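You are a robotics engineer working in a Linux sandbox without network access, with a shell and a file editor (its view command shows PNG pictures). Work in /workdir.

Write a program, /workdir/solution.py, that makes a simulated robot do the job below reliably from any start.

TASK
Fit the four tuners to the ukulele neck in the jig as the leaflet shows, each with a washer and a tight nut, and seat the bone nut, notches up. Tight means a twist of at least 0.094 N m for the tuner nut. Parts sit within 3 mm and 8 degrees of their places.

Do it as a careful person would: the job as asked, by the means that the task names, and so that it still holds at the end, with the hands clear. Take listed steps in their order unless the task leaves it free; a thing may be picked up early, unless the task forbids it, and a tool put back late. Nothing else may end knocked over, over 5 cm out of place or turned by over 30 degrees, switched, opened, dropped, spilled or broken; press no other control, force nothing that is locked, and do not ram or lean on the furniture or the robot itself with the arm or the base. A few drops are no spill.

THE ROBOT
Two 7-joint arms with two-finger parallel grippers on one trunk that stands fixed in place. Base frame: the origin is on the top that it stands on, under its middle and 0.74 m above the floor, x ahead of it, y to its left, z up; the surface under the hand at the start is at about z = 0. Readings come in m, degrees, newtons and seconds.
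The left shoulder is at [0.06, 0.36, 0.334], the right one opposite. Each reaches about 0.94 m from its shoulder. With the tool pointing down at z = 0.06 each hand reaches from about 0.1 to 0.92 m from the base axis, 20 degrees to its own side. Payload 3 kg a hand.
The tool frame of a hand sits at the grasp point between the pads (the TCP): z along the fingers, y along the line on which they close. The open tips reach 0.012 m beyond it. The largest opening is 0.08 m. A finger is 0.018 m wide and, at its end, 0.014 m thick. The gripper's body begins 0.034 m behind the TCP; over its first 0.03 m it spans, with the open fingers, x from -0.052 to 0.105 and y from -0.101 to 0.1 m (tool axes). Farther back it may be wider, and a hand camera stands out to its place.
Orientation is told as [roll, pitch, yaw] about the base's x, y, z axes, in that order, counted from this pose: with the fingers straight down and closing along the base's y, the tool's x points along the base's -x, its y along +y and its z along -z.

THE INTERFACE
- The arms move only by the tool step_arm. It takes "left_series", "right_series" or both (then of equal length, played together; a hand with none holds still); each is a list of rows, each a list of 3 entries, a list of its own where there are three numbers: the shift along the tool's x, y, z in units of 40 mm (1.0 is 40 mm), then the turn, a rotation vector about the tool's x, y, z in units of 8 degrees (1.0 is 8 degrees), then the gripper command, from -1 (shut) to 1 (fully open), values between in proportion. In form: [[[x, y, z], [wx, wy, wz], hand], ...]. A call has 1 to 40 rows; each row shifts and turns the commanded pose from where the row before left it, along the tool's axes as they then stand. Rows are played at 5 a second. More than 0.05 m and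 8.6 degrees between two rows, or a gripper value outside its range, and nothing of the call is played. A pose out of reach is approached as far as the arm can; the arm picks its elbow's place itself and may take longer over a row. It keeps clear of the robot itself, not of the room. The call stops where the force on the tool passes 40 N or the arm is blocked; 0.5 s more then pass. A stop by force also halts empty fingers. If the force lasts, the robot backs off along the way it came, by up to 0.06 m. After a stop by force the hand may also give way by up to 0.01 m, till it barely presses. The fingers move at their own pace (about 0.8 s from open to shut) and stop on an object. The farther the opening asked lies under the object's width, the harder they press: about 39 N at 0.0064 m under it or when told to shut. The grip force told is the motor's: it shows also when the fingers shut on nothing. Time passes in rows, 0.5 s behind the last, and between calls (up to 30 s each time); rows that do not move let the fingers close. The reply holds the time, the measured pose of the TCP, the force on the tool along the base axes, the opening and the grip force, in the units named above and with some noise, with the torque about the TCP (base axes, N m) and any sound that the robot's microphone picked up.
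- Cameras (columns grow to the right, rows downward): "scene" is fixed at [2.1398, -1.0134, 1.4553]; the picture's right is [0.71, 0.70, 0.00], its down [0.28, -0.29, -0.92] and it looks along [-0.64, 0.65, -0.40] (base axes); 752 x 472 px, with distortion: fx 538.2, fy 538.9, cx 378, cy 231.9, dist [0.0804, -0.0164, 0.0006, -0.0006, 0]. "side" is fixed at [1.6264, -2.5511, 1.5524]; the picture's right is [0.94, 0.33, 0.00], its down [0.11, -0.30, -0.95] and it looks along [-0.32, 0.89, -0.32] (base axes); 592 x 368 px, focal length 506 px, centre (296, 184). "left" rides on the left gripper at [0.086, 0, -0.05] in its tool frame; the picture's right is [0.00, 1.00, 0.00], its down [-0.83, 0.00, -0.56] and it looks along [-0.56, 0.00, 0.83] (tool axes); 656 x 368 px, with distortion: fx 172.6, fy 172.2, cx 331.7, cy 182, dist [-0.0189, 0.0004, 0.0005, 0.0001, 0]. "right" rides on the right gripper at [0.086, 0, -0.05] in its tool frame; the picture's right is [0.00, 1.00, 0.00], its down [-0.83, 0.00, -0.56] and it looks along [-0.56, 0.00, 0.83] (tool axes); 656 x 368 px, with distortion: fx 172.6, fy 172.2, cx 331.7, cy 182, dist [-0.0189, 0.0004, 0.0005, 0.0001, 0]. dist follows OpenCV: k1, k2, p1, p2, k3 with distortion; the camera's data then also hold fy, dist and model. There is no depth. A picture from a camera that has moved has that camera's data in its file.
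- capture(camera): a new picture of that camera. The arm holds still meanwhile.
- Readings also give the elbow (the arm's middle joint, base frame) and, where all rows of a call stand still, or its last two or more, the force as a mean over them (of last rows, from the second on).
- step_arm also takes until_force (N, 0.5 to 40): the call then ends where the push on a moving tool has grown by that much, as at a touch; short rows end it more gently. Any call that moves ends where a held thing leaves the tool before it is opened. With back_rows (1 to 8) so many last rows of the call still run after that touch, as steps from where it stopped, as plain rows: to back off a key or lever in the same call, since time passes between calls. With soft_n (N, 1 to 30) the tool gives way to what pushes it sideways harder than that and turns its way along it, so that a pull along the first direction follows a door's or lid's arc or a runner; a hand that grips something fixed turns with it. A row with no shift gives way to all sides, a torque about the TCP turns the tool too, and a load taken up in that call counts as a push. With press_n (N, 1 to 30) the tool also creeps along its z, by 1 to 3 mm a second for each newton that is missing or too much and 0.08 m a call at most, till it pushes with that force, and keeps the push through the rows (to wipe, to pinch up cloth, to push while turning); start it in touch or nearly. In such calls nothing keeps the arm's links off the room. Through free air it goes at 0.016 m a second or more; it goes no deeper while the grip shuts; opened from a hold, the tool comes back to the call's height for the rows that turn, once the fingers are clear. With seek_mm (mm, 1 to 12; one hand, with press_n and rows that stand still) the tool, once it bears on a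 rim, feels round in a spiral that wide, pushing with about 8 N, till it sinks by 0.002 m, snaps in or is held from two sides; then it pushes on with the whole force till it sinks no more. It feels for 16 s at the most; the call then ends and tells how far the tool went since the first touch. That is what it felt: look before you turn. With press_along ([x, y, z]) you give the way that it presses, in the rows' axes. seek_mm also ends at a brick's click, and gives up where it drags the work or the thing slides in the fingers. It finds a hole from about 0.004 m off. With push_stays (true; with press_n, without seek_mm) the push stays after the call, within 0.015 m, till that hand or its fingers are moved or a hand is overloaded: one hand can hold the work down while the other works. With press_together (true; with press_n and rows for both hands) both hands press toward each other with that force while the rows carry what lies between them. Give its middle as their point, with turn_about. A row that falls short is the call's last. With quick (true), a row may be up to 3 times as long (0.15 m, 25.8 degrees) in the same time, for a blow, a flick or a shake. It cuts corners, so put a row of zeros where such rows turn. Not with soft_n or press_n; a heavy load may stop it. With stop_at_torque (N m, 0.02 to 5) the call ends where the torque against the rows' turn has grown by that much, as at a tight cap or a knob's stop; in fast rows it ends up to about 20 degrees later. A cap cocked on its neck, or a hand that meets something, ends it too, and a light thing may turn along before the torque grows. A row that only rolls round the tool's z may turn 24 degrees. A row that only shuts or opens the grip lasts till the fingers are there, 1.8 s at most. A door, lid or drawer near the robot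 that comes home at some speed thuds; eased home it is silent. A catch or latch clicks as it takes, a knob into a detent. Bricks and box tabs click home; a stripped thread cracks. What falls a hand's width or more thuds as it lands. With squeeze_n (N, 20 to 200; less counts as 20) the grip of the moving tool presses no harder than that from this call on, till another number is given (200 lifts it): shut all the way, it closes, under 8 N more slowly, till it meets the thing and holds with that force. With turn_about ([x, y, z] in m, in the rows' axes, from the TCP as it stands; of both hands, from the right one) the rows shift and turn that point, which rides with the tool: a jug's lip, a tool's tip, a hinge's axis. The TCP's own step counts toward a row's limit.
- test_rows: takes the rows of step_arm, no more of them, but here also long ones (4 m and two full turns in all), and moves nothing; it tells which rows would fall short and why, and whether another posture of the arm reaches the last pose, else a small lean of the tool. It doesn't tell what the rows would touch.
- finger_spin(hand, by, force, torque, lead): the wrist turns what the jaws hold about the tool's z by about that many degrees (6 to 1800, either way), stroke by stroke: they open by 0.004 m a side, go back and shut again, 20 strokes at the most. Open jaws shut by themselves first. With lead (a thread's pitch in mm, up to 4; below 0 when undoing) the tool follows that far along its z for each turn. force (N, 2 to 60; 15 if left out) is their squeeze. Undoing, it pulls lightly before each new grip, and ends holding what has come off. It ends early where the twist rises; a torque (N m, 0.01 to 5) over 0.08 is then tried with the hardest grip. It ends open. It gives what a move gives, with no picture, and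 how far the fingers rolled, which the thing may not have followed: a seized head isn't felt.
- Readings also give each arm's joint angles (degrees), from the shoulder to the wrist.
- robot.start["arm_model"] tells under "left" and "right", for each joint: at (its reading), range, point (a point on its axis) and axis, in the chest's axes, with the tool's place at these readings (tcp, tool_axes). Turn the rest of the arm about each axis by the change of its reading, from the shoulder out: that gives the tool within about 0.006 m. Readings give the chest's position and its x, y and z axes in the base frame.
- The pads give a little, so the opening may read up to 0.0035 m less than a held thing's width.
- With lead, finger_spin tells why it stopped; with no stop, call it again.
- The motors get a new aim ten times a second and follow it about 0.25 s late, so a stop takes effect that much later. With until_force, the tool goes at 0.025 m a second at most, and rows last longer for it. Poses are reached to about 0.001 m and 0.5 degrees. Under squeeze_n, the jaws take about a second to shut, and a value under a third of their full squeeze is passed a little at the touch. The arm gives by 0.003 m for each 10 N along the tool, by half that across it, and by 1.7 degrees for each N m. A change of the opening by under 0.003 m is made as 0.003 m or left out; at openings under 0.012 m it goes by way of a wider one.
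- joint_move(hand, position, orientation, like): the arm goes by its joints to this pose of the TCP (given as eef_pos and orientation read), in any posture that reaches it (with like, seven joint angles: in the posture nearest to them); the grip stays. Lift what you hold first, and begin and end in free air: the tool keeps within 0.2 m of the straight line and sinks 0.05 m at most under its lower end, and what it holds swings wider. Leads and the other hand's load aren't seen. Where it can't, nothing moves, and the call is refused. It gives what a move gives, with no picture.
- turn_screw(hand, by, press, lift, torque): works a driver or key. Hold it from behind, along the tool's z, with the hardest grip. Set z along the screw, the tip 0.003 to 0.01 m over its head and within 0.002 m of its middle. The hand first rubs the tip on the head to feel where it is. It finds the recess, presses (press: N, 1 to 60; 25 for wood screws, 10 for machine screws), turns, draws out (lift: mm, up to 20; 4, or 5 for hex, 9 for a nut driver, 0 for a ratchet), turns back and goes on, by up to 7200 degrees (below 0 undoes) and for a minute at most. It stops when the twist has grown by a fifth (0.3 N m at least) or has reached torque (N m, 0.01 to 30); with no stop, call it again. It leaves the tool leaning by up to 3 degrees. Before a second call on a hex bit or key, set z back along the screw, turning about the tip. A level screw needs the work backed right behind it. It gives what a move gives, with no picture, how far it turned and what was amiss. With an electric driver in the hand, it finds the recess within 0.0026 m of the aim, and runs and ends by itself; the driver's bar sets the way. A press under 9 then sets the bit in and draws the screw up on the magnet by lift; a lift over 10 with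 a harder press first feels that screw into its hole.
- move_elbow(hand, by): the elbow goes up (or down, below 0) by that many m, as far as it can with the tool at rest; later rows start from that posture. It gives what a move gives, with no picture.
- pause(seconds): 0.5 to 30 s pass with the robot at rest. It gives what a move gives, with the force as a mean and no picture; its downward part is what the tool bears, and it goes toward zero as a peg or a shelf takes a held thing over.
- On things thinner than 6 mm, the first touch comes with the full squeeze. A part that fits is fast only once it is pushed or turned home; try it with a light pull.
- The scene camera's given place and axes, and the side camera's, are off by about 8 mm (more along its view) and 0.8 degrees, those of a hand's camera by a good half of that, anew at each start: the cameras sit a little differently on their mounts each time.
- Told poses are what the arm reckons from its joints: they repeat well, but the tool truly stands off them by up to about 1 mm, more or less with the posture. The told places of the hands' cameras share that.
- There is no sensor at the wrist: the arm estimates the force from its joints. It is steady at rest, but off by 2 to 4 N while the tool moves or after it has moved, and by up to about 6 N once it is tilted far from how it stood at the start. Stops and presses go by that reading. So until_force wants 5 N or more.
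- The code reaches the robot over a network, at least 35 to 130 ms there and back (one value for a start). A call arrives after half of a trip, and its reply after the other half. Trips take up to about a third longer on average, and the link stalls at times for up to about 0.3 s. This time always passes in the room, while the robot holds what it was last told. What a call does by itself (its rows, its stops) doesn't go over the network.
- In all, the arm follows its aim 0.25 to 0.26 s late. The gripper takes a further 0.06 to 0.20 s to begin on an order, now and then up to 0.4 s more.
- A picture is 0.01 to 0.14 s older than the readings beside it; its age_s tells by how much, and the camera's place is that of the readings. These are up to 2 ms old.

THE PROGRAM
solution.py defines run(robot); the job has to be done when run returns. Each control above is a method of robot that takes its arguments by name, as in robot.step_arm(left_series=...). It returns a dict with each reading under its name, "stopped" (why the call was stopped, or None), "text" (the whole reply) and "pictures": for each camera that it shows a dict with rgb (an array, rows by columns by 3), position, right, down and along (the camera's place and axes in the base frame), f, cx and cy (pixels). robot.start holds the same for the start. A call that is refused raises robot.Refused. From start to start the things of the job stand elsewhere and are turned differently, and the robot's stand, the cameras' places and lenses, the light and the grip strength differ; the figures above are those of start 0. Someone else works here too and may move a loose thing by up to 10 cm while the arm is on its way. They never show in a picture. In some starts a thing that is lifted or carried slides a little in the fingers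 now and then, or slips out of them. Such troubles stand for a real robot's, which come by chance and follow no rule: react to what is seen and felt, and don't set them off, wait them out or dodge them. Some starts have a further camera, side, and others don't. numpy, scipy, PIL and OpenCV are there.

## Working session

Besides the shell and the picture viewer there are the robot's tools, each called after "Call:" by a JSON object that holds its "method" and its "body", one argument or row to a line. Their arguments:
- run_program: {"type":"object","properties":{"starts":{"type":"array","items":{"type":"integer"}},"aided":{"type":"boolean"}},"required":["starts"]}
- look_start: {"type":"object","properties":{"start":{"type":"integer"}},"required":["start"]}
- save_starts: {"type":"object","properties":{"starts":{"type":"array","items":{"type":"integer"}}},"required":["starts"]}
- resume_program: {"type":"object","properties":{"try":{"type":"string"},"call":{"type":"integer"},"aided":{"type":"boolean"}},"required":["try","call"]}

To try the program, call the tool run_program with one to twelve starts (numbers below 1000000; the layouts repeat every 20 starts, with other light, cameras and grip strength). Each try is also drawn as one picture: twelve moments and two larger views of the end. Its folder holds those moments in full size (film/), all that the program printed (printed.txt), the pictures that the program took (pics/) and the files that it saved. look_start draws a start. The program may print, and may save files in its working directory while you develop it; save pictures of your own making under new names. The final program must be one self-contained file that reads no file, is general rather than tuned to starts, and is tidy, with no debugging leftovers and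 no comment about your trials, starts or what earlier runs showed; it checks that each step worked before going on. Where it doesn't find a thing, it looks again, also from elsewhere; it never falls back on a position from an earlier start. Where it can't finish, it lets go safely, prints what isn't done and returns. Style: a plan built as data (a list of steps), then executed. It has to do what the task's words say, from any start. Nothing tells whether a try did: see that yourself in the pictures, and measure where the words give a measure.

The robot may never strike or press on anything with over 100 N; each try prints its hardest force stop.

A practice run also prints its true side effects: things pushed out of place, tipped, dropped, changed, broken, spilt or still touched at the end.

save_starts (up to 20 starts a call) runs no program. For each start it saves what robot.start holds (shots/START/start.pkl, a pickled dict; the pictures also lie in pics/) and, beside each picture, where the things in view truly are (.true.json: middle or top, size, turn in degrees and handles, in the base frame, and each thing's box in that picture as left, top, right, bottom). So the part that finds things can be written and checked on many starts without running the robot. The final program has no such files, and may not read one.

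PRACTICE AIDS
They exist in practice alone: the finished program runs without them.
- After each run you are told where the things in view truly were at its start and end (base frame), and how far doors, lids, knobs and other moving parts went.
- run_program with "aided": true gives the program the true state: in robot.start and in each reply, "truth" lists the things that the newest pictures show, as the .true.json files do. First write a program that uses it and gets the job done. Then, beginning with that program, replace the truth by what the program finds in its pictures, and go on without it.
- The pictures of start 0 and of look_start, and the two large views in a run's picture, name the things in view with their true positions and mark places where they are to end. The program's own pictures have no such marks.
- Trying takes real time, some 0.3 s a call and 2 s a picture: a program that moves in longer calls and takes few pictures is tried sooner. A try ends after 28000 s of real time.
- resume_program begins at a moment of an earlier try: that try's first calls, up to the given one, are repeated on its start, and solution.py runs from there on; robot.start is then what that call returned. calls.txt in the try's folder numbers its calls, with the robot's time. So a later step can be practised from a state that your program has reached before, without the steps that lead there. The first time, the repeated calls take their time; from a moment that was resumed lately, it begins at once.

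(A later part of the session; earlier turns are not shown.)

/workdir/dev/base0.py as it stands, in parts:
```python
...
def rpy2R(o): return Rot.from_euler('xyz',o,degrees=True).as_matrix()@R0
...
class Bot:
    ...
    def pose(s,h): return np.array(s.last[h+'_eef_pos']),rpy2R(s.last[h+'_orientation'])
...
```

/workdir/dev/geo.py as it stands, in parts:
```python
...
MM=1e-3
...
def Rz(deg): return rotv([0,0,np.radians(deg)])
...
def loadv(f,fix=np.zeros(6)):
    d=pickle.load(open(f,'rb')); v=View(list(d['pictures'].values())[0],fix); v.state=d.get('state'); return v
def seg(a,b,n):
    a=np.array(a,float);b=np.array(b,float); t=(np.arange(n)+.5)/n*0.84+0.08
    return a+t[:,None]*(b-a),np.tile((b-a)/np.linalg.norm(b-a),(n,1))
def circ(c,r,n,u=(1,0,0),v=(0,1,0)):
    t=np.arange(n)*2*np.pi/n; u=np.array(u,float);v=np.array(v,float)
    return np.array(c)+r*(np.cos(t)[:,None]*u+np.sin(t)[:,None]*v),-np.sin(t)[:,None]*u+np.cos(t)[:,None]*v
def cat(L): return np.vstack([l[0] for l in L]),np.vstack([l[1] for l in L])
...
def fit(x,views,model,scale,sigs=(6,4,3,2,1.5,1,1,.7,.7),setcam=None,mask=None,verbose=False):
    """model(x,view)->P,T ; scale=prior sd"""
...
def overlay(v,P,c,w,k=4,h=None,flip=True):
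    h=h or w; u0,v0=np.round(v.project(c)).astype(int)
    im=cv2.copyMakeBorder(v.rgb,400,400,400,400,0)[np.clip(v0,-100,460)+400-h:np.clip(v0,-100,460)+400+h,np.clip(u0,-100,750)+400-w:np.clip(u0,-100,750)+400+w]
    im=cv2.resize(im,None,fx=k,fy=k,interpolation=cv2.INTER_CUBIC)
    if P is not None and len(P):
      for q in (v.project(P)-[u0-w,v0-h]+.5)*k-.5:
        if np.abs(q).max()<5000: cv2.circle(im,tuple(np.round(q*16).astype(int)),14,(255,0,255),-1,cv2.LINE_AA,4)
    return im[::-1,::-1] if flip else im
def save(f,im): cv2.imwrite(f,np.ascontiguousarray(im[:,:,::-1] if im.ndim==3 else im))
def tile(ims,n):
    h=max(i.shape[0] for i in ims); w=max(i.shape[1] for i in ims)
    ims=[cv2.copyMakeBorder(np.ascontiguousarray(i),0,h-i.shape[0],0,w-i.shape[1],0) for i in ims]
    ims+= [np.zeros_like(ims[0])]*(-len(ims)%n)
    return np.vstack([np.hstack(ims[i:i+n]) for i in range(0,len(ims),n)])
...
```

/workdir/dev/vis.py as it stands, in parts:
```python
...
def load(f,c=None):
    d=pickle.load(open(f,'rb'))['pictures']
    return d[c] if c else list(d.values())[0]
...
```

Call:
{"method": "run_program", "body": {
  "starts": [0]
}}

```text
start 0: the program ran to its end; ended at 59 s after 62 calls; force stops 0; side effects: none; picture: runs/005_start0/film.png
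truly, at the start (base frame, m): ukulele tuner middle [0.54, -0.286, 0.032], turned -97.0 degrees; ukulele tuner middle [0.374, -0.408, 0.027], turned 167.0 degrees; ukulele tuner middle [0.327, -0.306, 0.032], turned 10.0 degrees; ukulele tuner middle [0.532, -0.384, 0.032], turned -155.0 degrees; ukulele neck middle [0.54, -0.038, 0.038], turned 90.0 degrees; brass tuner washer middle [0.375, 0.218, 0.019], turned 90.0 degrees; brass tuner washer middle [0.375, 0.264, 0.019], turned 90.0 degrees; white bone nut middle [0.462, 0.306, 0.015], turned 114.0 degrees; tuner nut middle [0.39, 0.262, 0.013], turned -144.0 degrees; tuner nut middle [0.449, 0.212, 0.013], turned 171.0 degrees; tuner nut middle [0.587, 0.224, 0.013], turned 150.0 degrees; tuner nut middle [0.574, 0.317, 0.013], turned 43.0 degrees; ukulele board middle [0.445, -0.04, 0.024], turned 90.0 degrees; maple neck jig middle [0.375, -0.04, 0.033], turned 90.0 degrees
truly, at the end (base frame, m): ukulele tuner middle [0.54, -0.286, 0.032], turned -97.0 degrees; ukulele tuner middle [0.374, -0.408, 0.027], turned 167.0 degrees; ukulele tuner middle [0.327, -0.306, 0.032], turned 10.0 degrees; ukulele tuner middle [0.532, -0.384, 0.032], turned -155.0 degrees; ukulele neck middle [0.54, -0.038, 0.038], turned 90.0 degrees; brass tuner washer middle [0.375, 0.218, 0.019], turned 90.0 degrees; brass tuner washer middle [0.375, 0.264, 0.019], turned 90.0 degrees; brass tuner washer middle [0.329, 0.218, 0.019], turned 90.0 degrees; brass tuner washer middle [0.329, 0.264, 0.019], turned 90.0 degrees; white bone nut middle [0.462, 0.306, 0.015], turned 114.0 degrees; tuner nut middle [0.39, 0.262, 0.013], turned -144.0 degrees; tuner nut middle [0.449, 0.212, 0.013], turned 171.0 degrees; tuner nut middle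 [0.587, 0.224, 0.013], turned 150.0 degrees; tuner nut middle [0.574, 0.317, 0.013], turned 43.0 degrees; maple neck jig middle [0.375, -0.04, 0.033], turned 90.0 degrees; ukulele board middle [0.445, -0.04, 0.024], turned 90.0 degrees
truly, parts that move: brown carton left bottom flap turns from 90 (shut) to 0 (open) degrees: -1.1 at the start, -1.1 to -1.1 on the way, -1.1 at the end
42 ] -> [0.5338, -0.3892, 0.0415] [0.2, 0.0, 114.8] None [-10.2, 23.0, 5.5, 140.5, -7.8, 17.0, -112.6] 36.7 []
go right [ 0.5193 -0.3568  0.042 ] -> [0.5195, -0.357, 0.0426] [-0.2, -0.1, 114.7] None [-7.2, 21.4, 6.1, 143.6, -8.0, 15.1, -108.6] 37.6 []
go right [ 0.5193 -0.3568  0.1   ] -> [0.5191, -0.3563, 0.1007] [0.1, 0.2, 115.3] None [-9.6, 11.6, 9.3, 145.2, -5.1, 23.5, -111.0] 38.7 []
go right [ 0.42 -0.05  0.2 ] -> [0.4204, -0.0501, 0.1999] [-0.1, 0.1, -0.5] None [16.1, -0.6, 24.6, 141.0, 0.4, 39.7, 40.8] 42.3 []
go right [ 0.42 -0.05  0.06] -> [0.4211, -0.0498, 0.0601] [0.2, 0.0, 0.1] None [20.8, 21.0, 17.0, 140.7, -17.5, 19.8, 53.1] 43.7 []
1 [0.4208, -0.0498, 0.0603] [0.3, -0.1, 0.2] [0.4, 0.2, -0.4] 0.08 0.1 None 44.5
0.5 [0.4208, -0.0498, 0.0602] [0.3, -0.1, 0.2] [0.3, 0.2, -0.5] 0.06 0.0 None 45.6
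0 [0.4208, -0.0498, 0.0603] [0.3, -0.1, 0.2] [0.2, 0.2, -0.4] 0.04 0.0 None 46.8
-0.5 [0.4208, -0.0498, 0.0603] [0.3, -0.1, 0.2] [0.1, 0.3, -0.4] 0.02 0.0 None 48.1
-0.75 [0.4208, -0.0498, 0.0603] [0.3, -0.1, 0.2] [0.4, 0.4, -0.4] 0.01 0.1 None 49.2
-1 [0.4208, -0.0498, 0.0603] [0.3, -0.1, 0.2] [0.2, 0.0, -0.5] 0.0 30.2 None 50.3
time_s: 50.3
left_eef_pos: [0.5577, 0.3025, 0.3419]
left_orientation: [0.0, 0.0, 0.0]
left_contact_force: [0.2, 0.5, -0.2]
left_mean force: [0.14, 0.49, -0.18]
left_ft_torque: [-0.03, 0.05, 0.13]
left_width: 0.08
left_finger_force: 0.0
left_joint angles: [4.8, -8.3, 1.8, 126.7, 0.3, 61.7, 6.3]
left_elbow: [0.096, 0.355, 0.6591]
right_eef_pos: [0.4208, -0.0498, 0.0603]
right_orientation: [0.3, -0.1, 0.2]
right_contact_force: [0.2, 0.0, -0.5]
right_mean force: [0.23, 0.2, -0.36]
right_ft_torque: [-0.1, 0.19, 0.06]
right_width: 0.0
right_finger_force: 30.2
right_joint angles: [20.8, 20.9, 17.0, 140.8, -17.6, 19.7, 53.1]
right_elbow: [0.226, -0.2711, 0.6011]
right joints allow a turn about the tool's z of: [120.0, -290.0]
chest position: [-0.0001, -0.0, 0.334]
chest axes: [[1.0, 0.0, 0.0], [0.0, 1.0, 0.0], [0.0, 0.0, 1.0]]
go right [ 0.45 -0.05  0.25] -> [0.4499, -0.0497, 0.2496] [0.0, 0.1, 0.2] None [14.2, -2.5, 24.3, 134.3, 1.4, 47.9, 37.2] 52.0 []
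go left [0.45 0.22 0.25] -> [0.4495, 0.2203, 0.249] [0.0, 0.3, -90.0] None [19.2, -16.3, 0.6, 149.7, -0.2, 46.6, -70.0] 55.0 []
go left [0.45 0.16 0.2 ] -> [0.4499, 0.1595, 0.2005] [-0.1, -0.3, -90.2] None [22.5, -6.4, 4.7, 148.0, 1.4, 38.3, -64.1] 56.0 []
go right [ 0.45 -0.05  0.25] -> [0.45, -0.0495, 0.2491] [0.3, 0.1, 90.1] None [16.5, -2.2, 22.0, 134.1, 1.2, 48.2, -52.5] 59.1 []
```

```bash
cd /workdir; head -22 runs/005_start0/printed.txt | cut -c1-130; cd dev; python3 -c "
from geo import *
D='../runs/005_start0/'
fx=np.load('cal0_right.npy')
ims=[overlay(loadv(D+n+'.pkl',fx),None,[0.532,-0.384,0.03],64,4) for n in ('side_25','side_70','side_115','sideb_25','sideb_70','sideb_115')]
ims2=[cv2.resize(loadv(D+f'fing_{g}.pkl').rgb[225:320,267:395][::-1,::-1],None,fx=4,fy=4,interpolation=cv2.INTER_CUBIC) for g in (0,-0.5,-1)]
ims3=[cv2.resize(loadv(D+f'hand_{g}.pkl').rgb[170:368,200:456][::-1,::-1],None,fx=3,fy=3,interpolation=cv2.INTER_CUBIC) for g in 'ab']
save('../v/a.png',np.vstack([tile(ims,3),tile(ims2,3),tile(ims3,2)]))
"
```

```text
go right [ 0.5 -0.3  0.2] -> [0.4992, -0.3001, 0.1995] [0.0, 0.0, 0.0] None [7.0, -5.4, 0.8, 147.0, 0.2, 38.4, 7.7] 1.6 []
pause [0.4995, -0.2997, 0.1997] [0.0, 0.0, 0.0] [0.5, -0.3, 0.0] 0.08 0.0 None 2.6
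pause [0.4995, -0.2997, 0.1997] [0.0, 0.0, 0.0] [0.4, -0.3, -0.3] 0.08 0.0 None 3.7
pause [0.4995, -0.2997, 0.1998] [0.0, 0.0, 0.0] [0.5, -0.2, -0.2] 0.08 0.0 None 4.8
zero [0.4995, -0.2997, 0.1997] [0.0, 0.0, 0.0] [0.5, -0.4, -0.1] 0.08 0.1 None 5.6
zero [0.4995, -0.2997, 0.1997] [0.0, 0.0, 0.0] [0.5, -0.3, 0.0] 0.08 0.0 None 6.4
x.3 [0.4995, -0.2997, 0.1998] [0.0, 0.0, 0.0] [0.5, -0.4, -0.1] 0.08 0.1 None 7.2
x.3 [0.4995, -0.2997, 0.1997] [0.0, 0.0, 0.0] [0.5, -0.3, -0.3] 0.08 0.0 None 8.1
x.3 [0.4995, -0.2997, 0.1997] [0.0, 0.0, 0.0] [0.3, -0.3, -0.2] 0.08 0.2 None 8.8
x.3 [0.4988, -0.3005, 0.1997] [0.0, 0.0, 0.0] [0.2, 0.4, 0.4] 0.08 0.1 None 9.7
x.3 [0.4981, -0.2996, 0.1995] [0.0, 0.0, 0.0] [0.7, 0.3, -0.8] 0.08 0.0 None 10.4
y.3 [0.4981, -0.2997, 0.1995] [0.0, 0.0, 0.0] [0.6, 0.5, -0.7] 0.08 0.0 None 11.2
y.3 [0.4985, -0.2988, 0.1995] [0.0, 0.0, -0.5] [-0.2, 0.3, -1.3] 0.08 0.0 None 12.1
y.3 [0.4986, -0.2989, 0.1995] [0.0, 0.0, -0.5] [-0.2, 0.4, -1.3] 0.08 0.0 None 12.9
y.3 [0.4986, -0.2989, 0.1995] [0.0, 0.0, -0.5] [-0.3, 0.4, -1.2] 0.08 0.0 None 13.7
y.3 [0.498, -0.2981, 0.1995] [0.0, 0.0, -1.0] [-0.5, 0.9, -1.1] 0.08 0.1 None 14.5
go right [ 0.5 -0.3  0.2] -> [0.5001, -0.3005, 0.2004] [0.0, 0.0, 0.0] None [7.0, -5.4, 0.7, 146.8, 0.1, 38.6, 7.6] 15.3 []
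go right [ 0.5 -0.3  0.2] -> [0.5, -0.3004, 0.2004] [0.0, 0.0, 0.0] None [7.0, -5.4, 0.7, 146.8, 0.1, 38.6, 7.7] 16.1 []
go right [ 0.5 -0.3  0.2] -> [0.5001, -0.299, 0.1993] [0.0, 0.0, 0.0] None [7.1, -5.2, 0.8, 146.8, 0.1, 38.4, 7.9] 16.9 []
go right [ 0.5 -0.3  0.2] -> [0.5002, -0.3006, 0.2004] [0.0, 0.0, 0.0] None [7.0, -5.4, 0.7, 146.9, 0.1, 38.6, 7.7] 17.7 []
go right [ 0.5  -0.35  0.14] -> [0.4998, -0.3501, 0.1402] [0.1, 0.1, 83.1] None [5.1, 2.6, -3.7, 148.9, 0.2, 28.6, -81.9] 20.5 []
go right [ 0.5  -0.35  0.14] -> [0.5005, -0.3499, 0.1404] [0.0, 0.1, 37.8] None [6.4, 2.7, -5.0, 148.9, 0.4, 28.5, -36.7] 22.4 []
```

View /workdir/v/a.png

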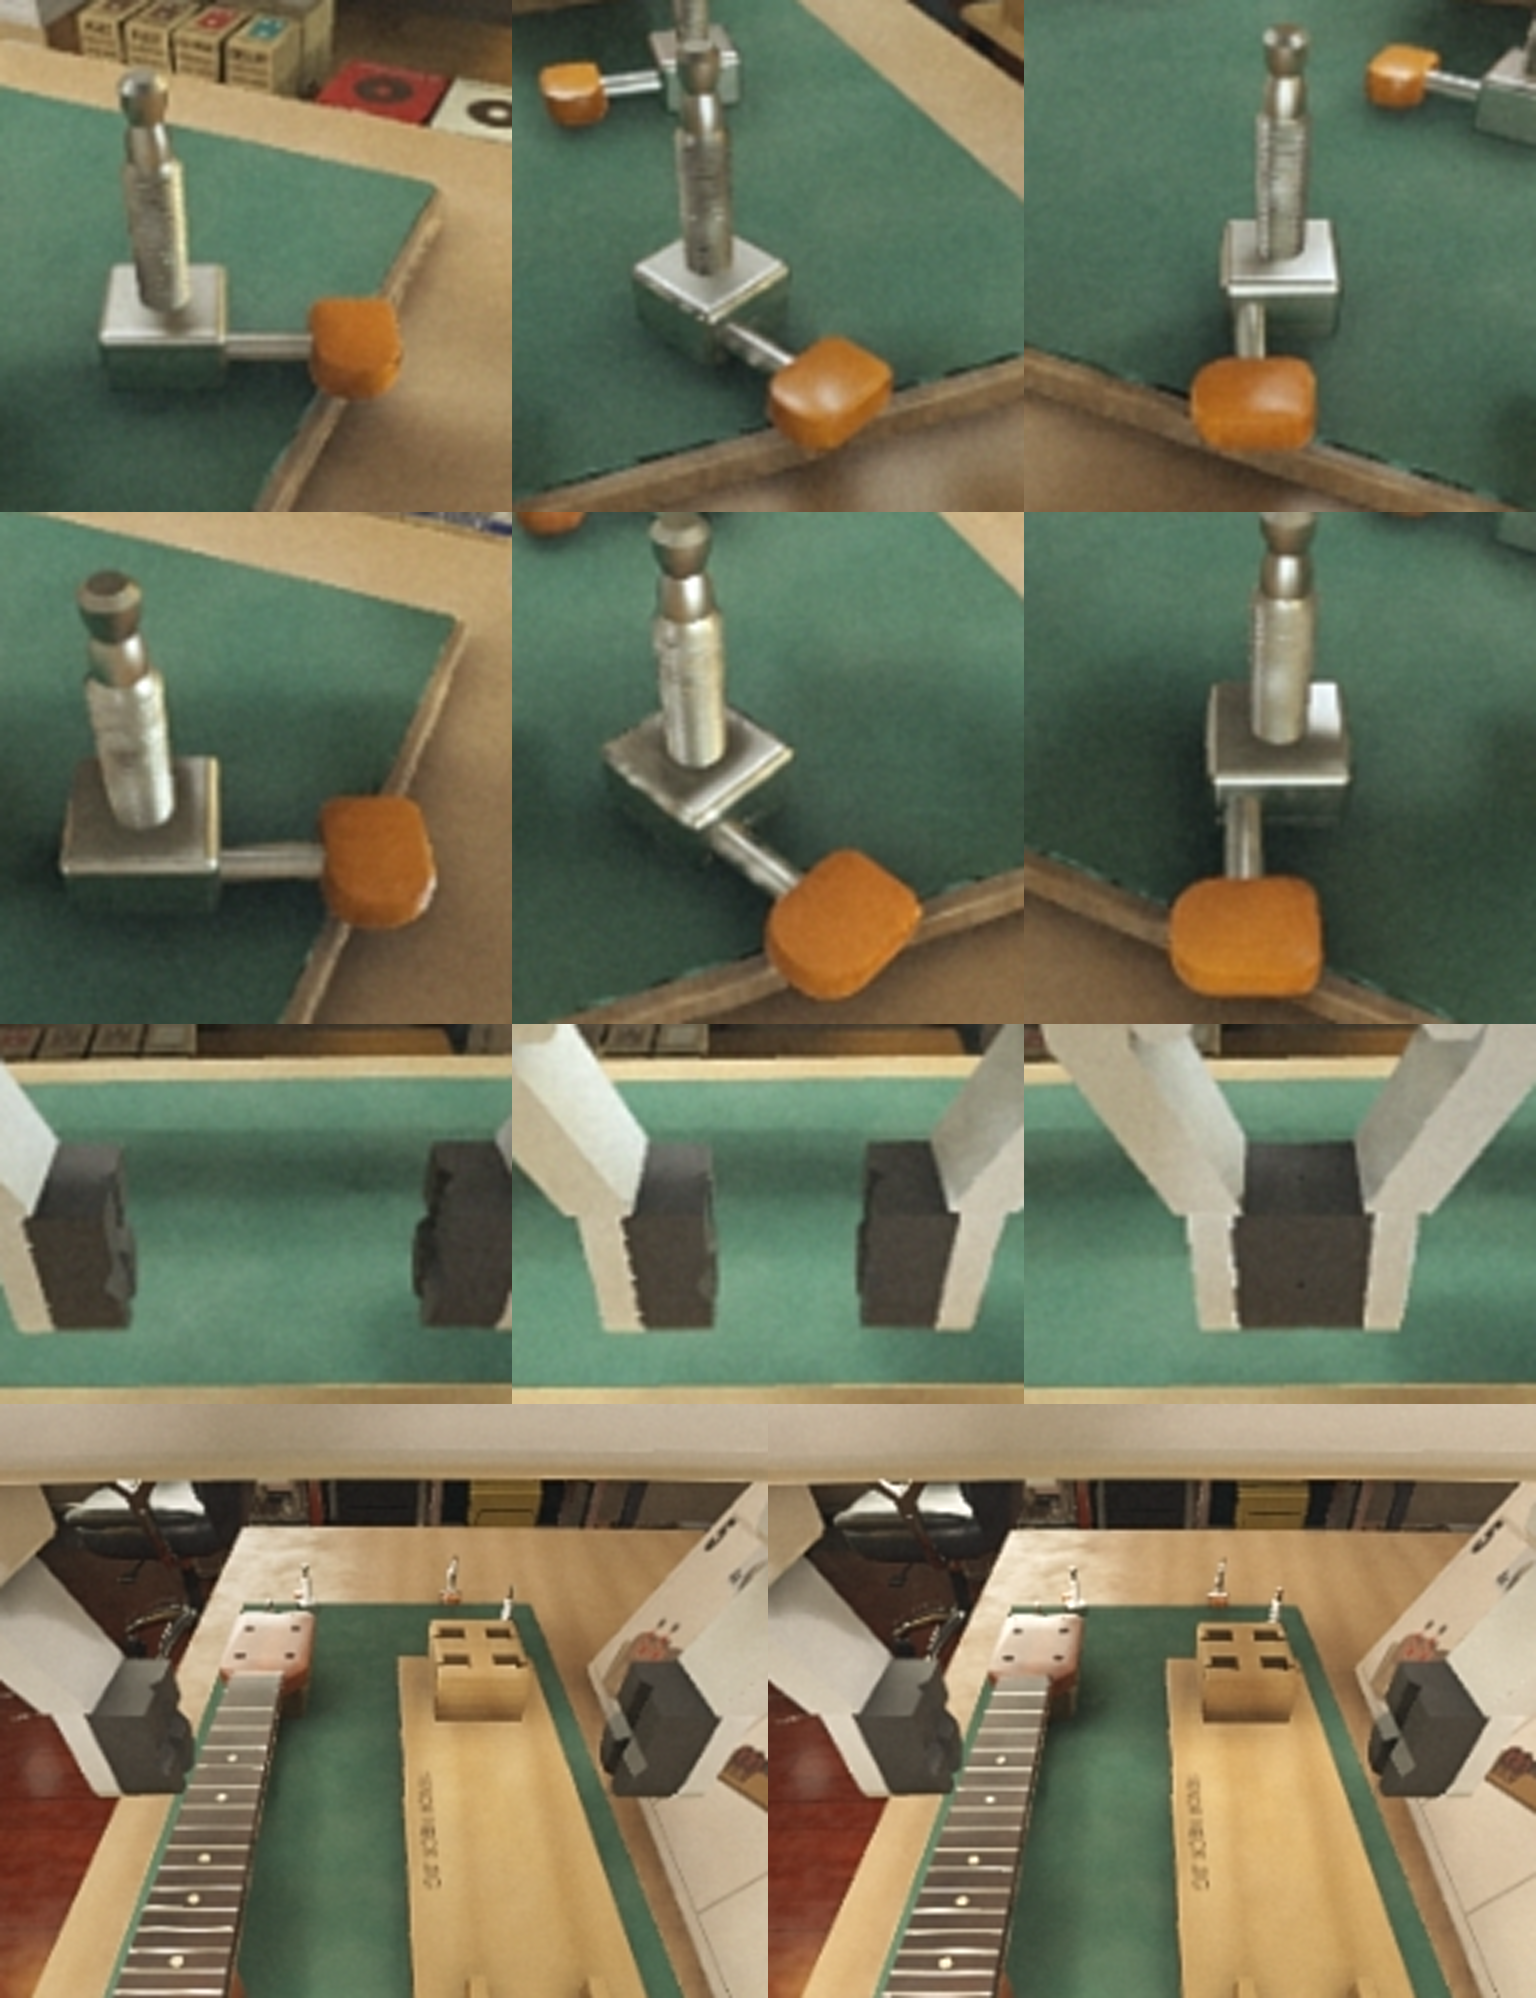

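```bash
cd /workdir; cat dev/base0.py > solution.py; cat >> solution.py <<'E'
def run(robot):
    h='right'; b=Bot(robot)
    cp,cR=b.pose(h); log=[]
    def mv(tag,p,R=None,step=0.04,tail=0,**k):
        nonlocal cp,cR
        R=cR if R is None else R; p=np.array(p,float)
        rows=b.rows(h,p,R,step=step,p0=cp,Rs=cR)+[[[0,0,0],[0,0,0],1]]*tail
        b.last=robot.step_arm(right_series=rows,**k); cp,cR=p,R
        q,Q=b.pose(h)
        print(tag,'err',((q-p)*1e3).round(1),np.degrees(Rot.from_matrix(Q@R.T).as_rotvec()).round(1),b.last[h+'_joint angles'],b.last[h+'_contact_force'])
    P=np.array([0.39,-0.2,0.15]); R=rpy2R([0,0,90])
    mv('go',P,R,tail=3)
    for i in range(6): mv('down5',P-[0,0,.005*(i+1)],tail=2)
    for i in range(3):
        mv('up',P,tail=2); mv('down30',P-[0,0,.03],tail=2)
    for i in range(2):
        mv('up',P,tail=2); mv('slow30',P-[0,0,.03],step=.002,tail=2)
    for i in range(2):
        mv('up',P,tail=2); mv('uf30',P-[0,0,.03],step=.005,until_force=6)
    Q=P-[0,0,.03]
    for i in range(12): mv('y+.25',Q+[0,.00025*(i+1),0],tail=2)
    for i in range(12): mv('y-.25',Q+[0,.003-.00025*(i+1),0],tail=2)
    for i in range(10): mv('x+.25',Q+[.00025*(i+1),0,0],tail=2)
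    for d in ([5,0,0],[5,0,0],[-5,0,0],[-5,0,0],[0,5,0],[0,5,0],[0,-5,0],[0,-5,0]):
        mv('away',Q+np.array(d)*1e-3); mv(str(d),Q,tail=2)
E
```

```text
(no output)
```

Call:
{"method": "run_program", "body": {
  "starts": [0]
}}

```text
start 0: the program ran to its end; ended at 92 s after 71 calls; force stops 0; side effects: none; picture: runs/006_start0/film.png
truly, at the start (base frame, m): ukulele tuner middle [0.54, -0.286, 0.032], turned -97.0 degrees; ukulele tuner middle [0.374, -0.408, 0.027], turned 167.0 degrees; ukulele tuner middle [0.327, -0.306, 0.032], turned 10.0 degrees; ukulele tuner middle [0.532, -0.384, 0.032], turned -155.0 degrees; ukulele neck middle [0.54, -0.038, 0.038], turned 90.0 degrees; brass tuner washer middle [0.375, 0.218, 0.019], turned 90.0 degrees; brass tuner washer middle [0.375, 0.264, 0.019], turned 90.0 degrees; white bone nut middle [0.462, 0.306, 0.015], turned 114.0 degrees; tuner nut middle [0.39, 0.262, 0.013], turned -144.0 degrees; tuner nut middle [0.449, 0.212, 0.013], turned 171.0 degrees; tuner nut middle [0.587, 0.224, 0.013], turned 150.0 degrees; tuner nut middle [0.574, 0.317, 0.013], turned 43.0 degrees; ukulele board middle [0.445, -0.04, 0.024], turned 90.0 degrees; maple neck jig middle [0.375, -0.04, 0.033], turned 90.0 degrees
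truly, at the end (base frame, m): ukulele tuner middle [0.54, -0.286, 0.032], turned -97.0 degrees; ukulele tuner middle [0.374, -0.408, 0.027], turned 167.0 degrees; ukulele tuner middle [0.327, -0.306, 0.032], turned 10.0 degrees; ukulele tuner middle [0.532, -0.384, 0.032], turned -155.0 degrees; ukulele neck middle [0.54, -0.038, 0.038], turned 90.0 degrees; brass tuner washer middle [0.375, 0.218, 0.019], turned 90.0 degrees; brass tuner washer middle [0.375, 0.264, 0.019], turned 90.0 degrees; white bone nut middle [0.462, 0.306, 0.015], turned 114.0 degrees; tuner nut middle [0.39, 0.262, 0.013], turned -144.0 degrees; tuner nut middle [0.449, 0.212, 0.013], turned 171.0 degrees; tuner nut middle [0.587, 0.224, 0.013], turned 150.0 degrees; tuner nut middle [0.574, 0.317, 0.013], turned 43.0 degrees; maple neck jig middle [0.375, -0.04, 0.033], turned 90.0 degrees; ukulele board middle [0.445, -0.04, 0.024], turned 90.0 degrees; ukulele leaflet middle [0.166, -0.052, 0.133], turned 88.0 degrees
-3.7, 4.1, 162.2, 0.9, 21.5, -64.8] [0.7, 0.0, -0.2]
x+.25 err [-0.   0.1  0.4] [0.  0.1 0. ] [21.9, -3.7, 4.1, 162.2, 0.9, 21.5, -64.8] [0.7, -0.1, -0.1]
x+.25 err [-0.3  0.1  0.4] [0.  0.1 0. ] [21.9, -3.7, 4.1, 162.2, 0.9, 21.5, -64.8] [0.8, -0.2, -0.1]
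x+.25 err [-0.5  0.1  0.5] [0.  0.1 0. ] [21.9, -3.7, 4.1, 162.2, 0.9, 21.5, -64.8] [0.8, -0.1, -0.4]
x+.25 err [0.  0.2 0.6] [0.  0.1 0. ] [21.9, -3.5, 4.1, 162.0, 0.9, 21.5, -64.8] [0.3, -1.6, 0.0]
x+.25 err [-0.2  0.2  0.6] [0.  0.1 0. ] [21.9, -3.5, 4.1, 162.0, 0.9, 21.5, -64.8] [0.3, -1.7, 0.0]
x+.25 err [-0.5  0.2  0.6] [0.  0.1 0. ] [21.9, -3.5, 4.1, 162.0, 0.9, 21.5, -64.8] [0.3, -1.7, 0.1]
x+.25 err [-0.7  0.2  0.6] [0.  0.1 0. ] [21.9, -3.5, 4.1, 162.0, 0.9, 21.5, -64.8] [0.4, -1.5, 0.0]
x+.25 err [0.3 0.2 0.3] [0.  0.1 0. ] [21.8, -3.4, 4.0, 161.8, 0.8, 21.6, -64.9] [0.0, -2.3, -0.3]
away err [0.3 0.3 0.4] [0.  0.1 0. ] [21.8, -3.1, 3.9, 161.4, 0.8, 21.7, -65.0] [1.8, 0.4, -0.3]
[5, 0, 0] err [0.2 0.3 0.3] [0.1 0.1 0. ] [21.9, -3.7, 4.1, 162.3, 0.9, 21.4, -64.8] [0.7, 0.6, 0.5]
away err [-0.3  0.2  0.1] [0.  0.1 0. ] [21.7, -3.1, 4.0, 161.5, 0.8, 21.7, -65.0] [-0.4, 1.0, -0.7]
[5, 0, 0] err [0.4 0.3 0.1] [0.1 0.1 0. ] [21.9, -3.6, 4.1, 162.2, 0.9, 21.4, -64.8] [-0.8, -0.2, -0.4]
away err [0.4 0.2 0. ] [ 0.1 -0.   0. ] [22.1, -4.3, 4.3, 163.1, 1.1, 21.2, -64.5] [-0.3, -0.3, 1.7]
[-5, 0, 0] err [-0.4  0.1 -0.1] [0.  0.1 0. ] [21.9, -3.7, 4.2, 162.3, 0.9, 21.4, -64.7] [-0.8, -0.4, 0.7]
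away err [0.1 0.2 0. ] [ 0.1 -0.   0. ] [22.1, -4.3, 4.4, 163.1, 1.1, 21.2, -64.5] [0.9, 0.3, -0.7]
[-5, 0, 0] err [-0.2  0.1  0. ] [0.  0.1 0. ] [21.9, -3.7, 4.2, 162.3, 0.9, 21.4, -64.8] [0.8, 0.5, 0.9]
away err [-0.6  0.1 -0.1] [0.  0.1 0. ] [22.2, -3.4, 4.6, 162.0, 0.9, 21.5, -64.0] [0.7, -0.7, 0.6]
[0, 5, 0] err [-0.5  0.3  0.2] [0.1 0.1 0. ] [21.9, -3.8, 4.2, 162.3, 1.0, 21.5, -64.7] [-0.1, 0.1, 0.3]
away err [-0.3  0.   0.4] [0.  0.1 0. ] [22.2, -3.5, 4.6, 161.9, 0.9, 21.6, -64.0] [-0.4, -0.7, -0.8]
[0, 5, 0] err [-0.2  0.1  0.1] [0.1 0.1 0. ] [21.9, -3.7, 4.2, 162.3, 1.0, 21.4, -64.8] [1.3, 0.7, -0.4]
away err [-0.4  0.1  0.1] [0.1 0.1 0. ] [21.6, -4.0, 3.8, 162.8, 1.0, 21.3, -65.5] [0.9, 2.1, -0.3]
[0, -5, 0] err [-0.1  0.2  0.1] [0.  0.1 0. ] [21.9, -3.7, 4.2, 162.3, 1.0, 21.4, -64.8] [0.9, 1.0, -2.7]
away err [-0.5  0.1  0.3] [0.1 0.1 0. ] [21.5, -4.0, 3.8, 162.8, 1.0, 21.3, -65.5] [-0.3, 0.5, 0.4]
[0, -5, 0] err [ 0.2 -0.2  0. ] [0.  0.1 0. ] [21.8, -3.7, 4.2, 162.3, 0.9, 21.4, -64.8] [-0.3, 0.4, -0.5]
```

```bash
cd /workdir; grep -v away runs/006_start0/printed.txt | cut -c1-125
```

```text
go err [0.  0.5 0.2] [ 0.1 -0.1 -0. ] [22.7, -9.7, 3.5, 162.2, 1.4, 27.3, -65.1] [1.1, 0.4, 0.7]
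down5 err [-0.5  0.2  0.6] [ 0.1 -0.1 -0. ] [22.7, -8.9, 3.5, 162.4, 1.4, 26.4, -65.1] [0.4, 1.1, 1.7]
down5 err [-0.3  0.3  0.6] [ 0.1 -0.1 -0. ] [22.6, -7.9, 3.5, 162.4, 1.3, 25.3, -65.0] [0.7, 1.0, -1.1]
down5 err [0.  0.6 0.5] [ 0.1 -0.1 -0. ] [22.6, -6.9, 3.6, 162.4, 1.2, 24.3, -65.0] [0.8, -1.1, -1.1]
down5 err [-0.1  0.6  0.3] [ 0.1 -0.1 -0. ] [22.6, -5.8, 3.6, 162.4, 1.1, 23.2, -64.9] [-0.9, -1.0, -1.2]
down5 err [0.1 0.5 0.5] [ 0.1 -0.1 -0. ] [22.5, -4.8, 3.6, 162.4, 1.0, 22.3, -64.8] [1.1, 0.1, 0.7]
down5 err [-0.5  0.   0. ] [ 0.1 -0.1 -0. ] [22.5, -3.8, 3.6, 162.5, 0.8, 21.1, -64.8] [1.6, 0.2, 0.0]
up err [-0.2  0.4  0.7] [ 0.1 -0.1 -0. ] [22.7, -9.9, 3.6, 162.3, 1.5, 27.4, -65.2] [0.9, -0.2, 0.0]
down30 err [-0.3  0.1 -0.1] [0.  0.1 0. ] [22.4, -3.7, 3.7, 162.3, 0.9, 21.4, -64.7] [0.8, -0.4, 0.2]
up err [-0.4  0.1  0.2] [0.  0.1 0. ] [22.6, -9.8, 3.6, 162.2, 1.5, 27.6, -65.1] [0.1, 0.2, -0.6]
down30 err [-0.1  0.3  0.2] [0.1 0.1 0. ] [22.3, -3.7, 3.8, 162.3, 0.9, 21.4, -64.7] [-0.6, 0.8, -0.4]
up err [-0.3  0.   0.1] [0.  0.1 0. ] [22.5, -9.8, 3.7, 162.2, 1.5, 27.7, -65.2] [1.4, 0.4, -0.7]
down30 err [0.2 0.  0.2] [0.1 0.1 0. ] [22.2, -3.7, 3.8, 162.3, 0.9, 21.4, -64.8] [1.4, 0.3, -0.1]
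up err [ 0.  -0.1  0.8] [0.  0.1 0. ] [22.4, -9.9, 3.8, 162.1, 1.5, 27.7, -65.2] [0.5, -0.1, -1.4]
slow30 err [0.3 0.  0.7] [0.  0.1 0. ] [22.2, -3.7, 3.9, 162.2, 0.9, 21.5, -64.8] [0.7, -0.2, -0.3]
up err [-0.1 -0.2  0. ] [0.  0.1 0. ] [22.3, -9.7, 3.8, 162.2, 1.6, 27.6, -65.3] [1.9, 0.3, -0.8]
slow30 err [0.4 0.1 0.2] [0.  0.1 0. ] [22.1, -3.6, 3.9, 162.2, 0.9, 21.5, -64.8] [-0.6, 0.8, 0.1]
up err [ 0.1 -0.1  0. ] [0.  0.1 0. ] [22.3, -9.7, 3.9, 162.1, 1.6, 27.6, -65.3] [1.3, 1.5, 0.2]
uf30 err [0.4 0.2 0.6] [ 0.   0.1 -0.1] [22.0, -3.7, 4.0, 162.2, 0.9, 21.5, -64.8] [0.0, 0.6, -0.2]
up err [ 0.  -0.2  0.5] [0.  0.1 0. ] [22.2, -9.8, 3.9, 162.2, 1.6, 27.7, -65.3] [1.4, -0.4, -0.3]
uf30 err [ 0.3 -0.3  0.5] [ 0.   0.1 -0.1] [21.9, -3.7, 4.1, 162.3, 0.9, 21.5, -64.8] [0.5, 0.6, 0.2]
y+.25 err [ 0.3 -0.5  0.6] [0.1 0.1 0. ] [21.9, -3.8, 4.1, 162.3, 0.9, 21.5, -64.8] [0.8, 0.6, 0.2]
y+.25 err [-0.5  0.2  0.5] [0.1 0.1 0. ] [22.0, -3.8, 4.2, 162.3, 1.0, 21.5, -64.7] [1.6, 0.1, 0.8]
y+.25 err [-0.5 -0.   0.5] [0.  0.1 0. ] [22.0, -3.8, 4.2, 162.3, 1.0, 21.5, -64.7] [1.7, 0.1, 0.7]
y+.25 err [0.1 0.4 0.7] [0.  0.1 0. ] [22.0, -3.7, 4.2, 162.2, 0.9, 21.5, -64.6] [-0.2, 0.2, 0.0]
y+.25 err [0.1 0.1 0.7] [0.  0.1 0. ] [22.0, -3.7, 4.2, 162.2, 0.9, 21.6, -64.6] [-0.5, 0.1, -0.3]
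y+.25 err [ 0.1 -0.2  0.7] [0.  0.1 0. ] [22.0, -3.7, 4.2, 162.2, 0.9, 21.6, -64.6] [-0.3, 0.1, -0.1]
y+.25 err [-0.5  0.6  0.5] [0.1 0.1 0. ] [22.1, -3.7, 4.3, 162.2, 1.0, 21.5, -64.5] [0.8, 1.2, -0.5]
y+.25 err [0.1 0.5 0.6] [0.  0.1 0. ] [22.1, -3.6, 4.3, 162.1, 0.9, 21.6, -64.5] [0.5, 0.5, -0.9]
y+.25 err [0.1 0.4 0.6] [0.  0.1 0. ] [22.1, -3.6, 4.3, 162.1, 0.9, 21.6, -64.5] [0.6, 0.5, -0.8]
y+.25 err [0.1 0.  0.6] [0.  0.1 0. ] [22.1, -3.6, 4.3, 162.1, 0.9, 21.6, -64.5] [0.6, 0.6, -0.8]
y+.25 err [0.2 0.5 0.4] [0.1 0.1 0. ] [22.1, -3.6, 4.3, 162.0, 0.9, 21.6, -64.4] [1.1, -0.6, -0.6]
y+.25 err [0.2 0.2 0.4] [0.  0.1 0. ] [22.1, -3.6, 4.3, 162.0, 0.9, 21.6, -64.3] [1.1, -0.7, -0.2]
y-.25 err [0.2 0.5 0.4] [0.  0.1 0. ] [22.1, -3.6, 4.3, 162.0, 0.9, 21.6, -64.3] [1.0, -0.7, -0.5]
y-.25 err [0.2 0.7 0.4] [0.  0.1 0. ] [22.1, -3.6, 4.3, 162.0, 0.9, 21.6, -64.3] [1.1, -0.3, -0.7]
y-.25 err [0.2 1.  0.4] [0.  0.1 0. ] [22.1, -3.6, 4.3, 162.0, 0.9, 21.6, -64.3] [1.0, -0.5, -0.4]
y-.25 err [-0.6  0.5  0.4] [0.1 0.1 0. ] [22.1, -3.7, 4.3, 162.2, 1.0, 21.5, -64.4] [1.1, -0.5, -1.0]
y-.25 err [-0.3  0.5  0.3] [0.  0.1 0. ] [22.1, -3.6, 4.3, 162.1, 0.9, 21.5, -64.5] [1.8, 0.1, -0.9]
y-.25 err [-0.2  0.7  0.4] [0.  0.1 0. ] [22.1, -3.6, 4.3, 162.1, 0.9, 21.5, -64.5] [2.0, 0.0, -0.8]
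y-.25 err [-0.2  1.   0.4] [0.  0.1 0. ] [22.1, -3.7, 4.3, 162.1, 0.9, 21.5, -64.5] [1.8, 0.0, -0.9]
y-.25 err [0.8 0.5 0.4] [0.  0.1 0. ] [22.0, -3.6, 4.2, 162.1, 0.9, 21.5, -64.6] [1.0, -0.1, -0.5]
y-.25 err [-0.1  0.1  0.3] [0.1 0.1 0. ] [22.0, -3.7, 4.2, 162.3, 0.9, 21.5, -64.7] [1.0, 0.3, -0.7]
y-.25 err [-0.1  0.3  0.3] [0.  0.1 0. ] [22.0, -3.7, 4.2, 162.3, 0.9, 21.5, -64.7] [1.1, -0.1, -0.7]
y-.25 err [-0.1  0.6  0.3] [0.  0.1 0. ] [22.0, -3.7, 4.2, 162.3, 0.9, 21.5, -64.7] [0.9, 0.2, -0.7]
y-.25 err [-0.1  0.8  0.3] [0.  0.1 0. ] [22.0, -3.7, 4.2, 162.3, 0.9, 21.5, -64.7] [1.0, 0.0, -0.7]
x+.25 err [0.5 0.1 0.4] [0.  0.1 0. ] [21.9, -3.7, 4.1, 162.2, 0.9, 21.5, -64.8] [0.7, 0.2, -0.3]
x+.25 err [0.2 0.1 0.5] [0.  0.1 0. ] [21.9, -3.7, 4.1, 162.2, 0.9, 21.5, -64.8] [0.7, 0.0, -0.2]
x+.25 err [-0.   0.1  0.4] [0.  0.1 0. ] [21.9, -3.7, 4.1, 162.2, 0.9, 21.5, -64.8] [0.7, -0.1, -0.1]
x+.25 err [-0.3  0.1  0.4] [0.  0.1 0. ] [21.9, -3.7, 4.1, 162.2, 0.9, 21.5, -64.8] [0.8, -0.2, -0.1]
x+.25 err [-0.5  0.1  0.5] [0.  0.1 0. ] [21.9, -3.7, 4.1, 162.2, 0.9, 21.5, -64.8] [0.8, -0.1, -0.4]
x+.25 err [0.  0.2 0.6] [0.  0.1 0. ] [21.9, -3.5, 4.1, 162.0, 0.9, 21.5, -64.8] [0.3, -1.6, 0.0]
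x+.25 err [-0.2  0.2  0.6] [0.  0.1 0. ] [21.9, -3.5, 4.1, 162.0, 0.9, 21.5, -64.8] [0.3, -1.7, 0.0]
x+.25 err [-0.5  0.2  0.6] [0.  0.1 0. ] [21.9, -3.5, 4.1, 162.0, 0.9, 21.5, -64.8] [0.3, -1.7, 0.1]
x+.25 err [-0.7  0.2  0.6] [0.  0.1 0. ] [21.9, -3.5, 4.1, 162.0, 0.9, 21.5, -64.8] [0.4, -1.5, 0.0]
x+.25 err [0.3 0.2 0.3] [0.  0.1 0. ] [21.8, -3.4, 4.0, 161.8, 0.8, 21.6, -64.9] [0.0, -2.3, -0.3]
[5, 0, 0] err [0.2 0.3 0.3] [0.1 0.1 0. ] [21.9, -3.7, 4.1, 162.3, 0.9, 21.4, -64.8] [0.7, 0.6, 0.5]
[5, 0, 0] err [0.4 0.3 0.1] [0.1 0.1 0. ] [21.9, -3.6, 4.1, 162.2, 0.9, 21.4, -64.8] [-0.8, -0.2, -0.4]
[-5, 0, 0] err [-0.4  0.1 -0.1] [0.  0.1 0. ] [21.9, -3.7, 4.2, 162.3, 0.9, 21.4, -64.7] [-0.8, -0.4, 0.7]
[-5, 0, 0] err [-0.2  0.1  0. ] [0.  0.1 0. ] [21.9, -3.7, 4.2, 162.3, 0.9, 21.4, -64.8] [0.8, 0.5, 0.9]
[0, 5, 0] err [-0.5  0.3  0.2] [0.1 0.1 0. ] [21.9, -3.8, 4.2, 162.3, 1.0, 21.5, -64.7] [-0.1, 0.1, 0.3]
[0, 5, 0] err [-0.2  0.1  0.1] [0.1 0.1 0. ] [21.9, -3.7, 4.2, 162.3, 1.0, 21.4, -64.8] [1.3, 0.7, -0.4]
[0, -5, 0] err [-0.1  0.2  0.1] [0.  0.1 0. ] [21.9, -3.7, 4.2, 162.3, 1.0, 21.4, -64.8] [0.9, 1.0, -2.7]
[0, -5, 0] err [ 0.2 -0.2  0. ] [0.  0.1 0. ] [21.8, -3.7, 4.2, 162.3, 0.9, 21.4, -64.8] [-0.3, 0.4, -0.5]
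```

```bash
cd /workdir
cd dev; cat > m_tun.py <<'E'
from geo import *
np.set_printoptions(precision=2,suppress=True,linewidth=170)
fx=np.load('cal0_right.npy')
V=[loadv(f'../runs/004_start0/tun_{y}.pkl',fx) for y in (205,160,115,70,25,-20,-65,-110)]
V+=[loadv(f'../runs/005_start0/{n}.pkl',fx) for n in ('side_25','side_70','side_115','sideb_25','sideb_70','sideb_115')]
def cyl(c,a,b,r,n,r2=None):
    a=np.array(a,float);b=np.array(b,float); d=(b-a)/np.linalg.norm(b-a); w=np.cross(d,c-a); w/=np.linalg.norm(w)
    r2=r if r2 is None else r2
    return [seg(a+s*w*r,b+s*w*r2,n) for s in (-1,1)]
nm='x y yaw a H rb zb ztop rt sy sz rs k0 k1 kw kz'.split()
x=np.array([536,-371,-115,9.5,11,3.8,32,43,3,-5,5.5,2.2,23.5,36.5,9,9])
def model(x,v):
    X,Y,yaw,a,H,rb,zb,zt,rt,sy,sz,rs,k0,k1,kw,kz=x
    R=Rz(yaw); o=np.array([X,Y,10]); c=R.T@(v.c/MM-o)
    q=[[a,a,H],[-a,a,H],[-a,-a,H],[a,-a,H]]
    L=[seg(q[i],q[i-1],10) for i in range(4)]
    L+=cyl(c,[0,0,H+2],[0,0,zb],rb,14)+cyl(c,[a+2,sy,sz],[k0-1,sy,sz],rs,8)
    P,T=circ([0,0,zt-1],rt,24); far=(P[:,:2]@c[:2])<3*0.3*np.linalg.norm(c[:2]); 
    idx=np.argsort(-np.linalg.norm(P-c,axis=1))[:12]; L.append((P[idx],T[idx]))
    kz0=2*sz-kz
    L+=[seg([k0,sy-kw+3,kz if c[0]>k0 else kz0],[k0,sy+kw-3,kz if c[0]>k0 else kz0],8),seg([k1,sy-kw+4,kz if c[0]<k1 else kz0],[k1,sy+kw-4,kz if c[0]<k1 else kz0],8)]
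    L+=[seg([k0+3,sy+s*kw,kz if s*(c[1]-sy)<kw else kz0],[k1-4,sy+s*kw,kz if s*(c[1]-sy)<kw else kz0],6) for s in (-1,1)]
    P,T=cat(L); return (P@R.T+o)*MM,T@R.T
best=None
for sy in (5,-5):
  for yaw in (-65,115,-155,25):
    y=x.copy(); y[9]=sy; y[2]=yaw; R=Rz(yaw); y[:2]=np.array([532,-384])-(R@[13.5,sy*.45,0])[:2]
    s=np.zeros(len(x)); s[:3]=[2,2,3]
    y,sd,e=fit(y,V,model,s,(4,3,2,1))
    print(sy,yaw,y[:3],e)
    if best is None or e<best[0]: best=(e,y)
x=best[1]
x,sd,e=fit(x,V,model,[2,2,3]+[1]*13,(2,1.5,1,1,.7,.7))
print({n:round(float(a),2) for n,a in zip(nm,x)},e)
save('../v/a.png',tile([overlay(v,model(x,v)[0],[.532,-.384,.03],64,4) for v in (V[0],V[3],V[6],V[8],V[10],V[12])],3))
E
python3 m_tun.py
```

```text
5 -65 [ 526.98 -371.28  -69.4 ] 0.6289640735109754
5 115 [ 538.47 -395.06  115.21] 1.041908677727927
5 -155 [ 542.86 -375.92 -155.76] 1.1431461728157308
5 25 [ 520.38 -391.68   22.62] 1.1437544717942343
-5 -65 [ 526.99 -371.25  -64.61] 0.5011560920659315
-5 115 [ 533.52 -397.79  113.81] 1.248329656127192
-5 -155 [ 545.75 -379.03 -154.01] 1.2878347009956261
-5 25 [ 520.12 -389.1    25.37] 1.1179888674757417
{'x': 526.99, 'y': -371.35, 'yaw': -64.01, 'a': 9.65, 'H': 10.91, 'rb': 3.83, 'zb': 32.0, 'ztop': 43.29, 'rt': 2.77, 'sy': -5.18, 'sz': 6.24, 'rs': 2.05, 'k0': 22.99, 'k1': 36.68, 'kw': 8.83, 'kz': 8.75} 0.39302673666704974
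```

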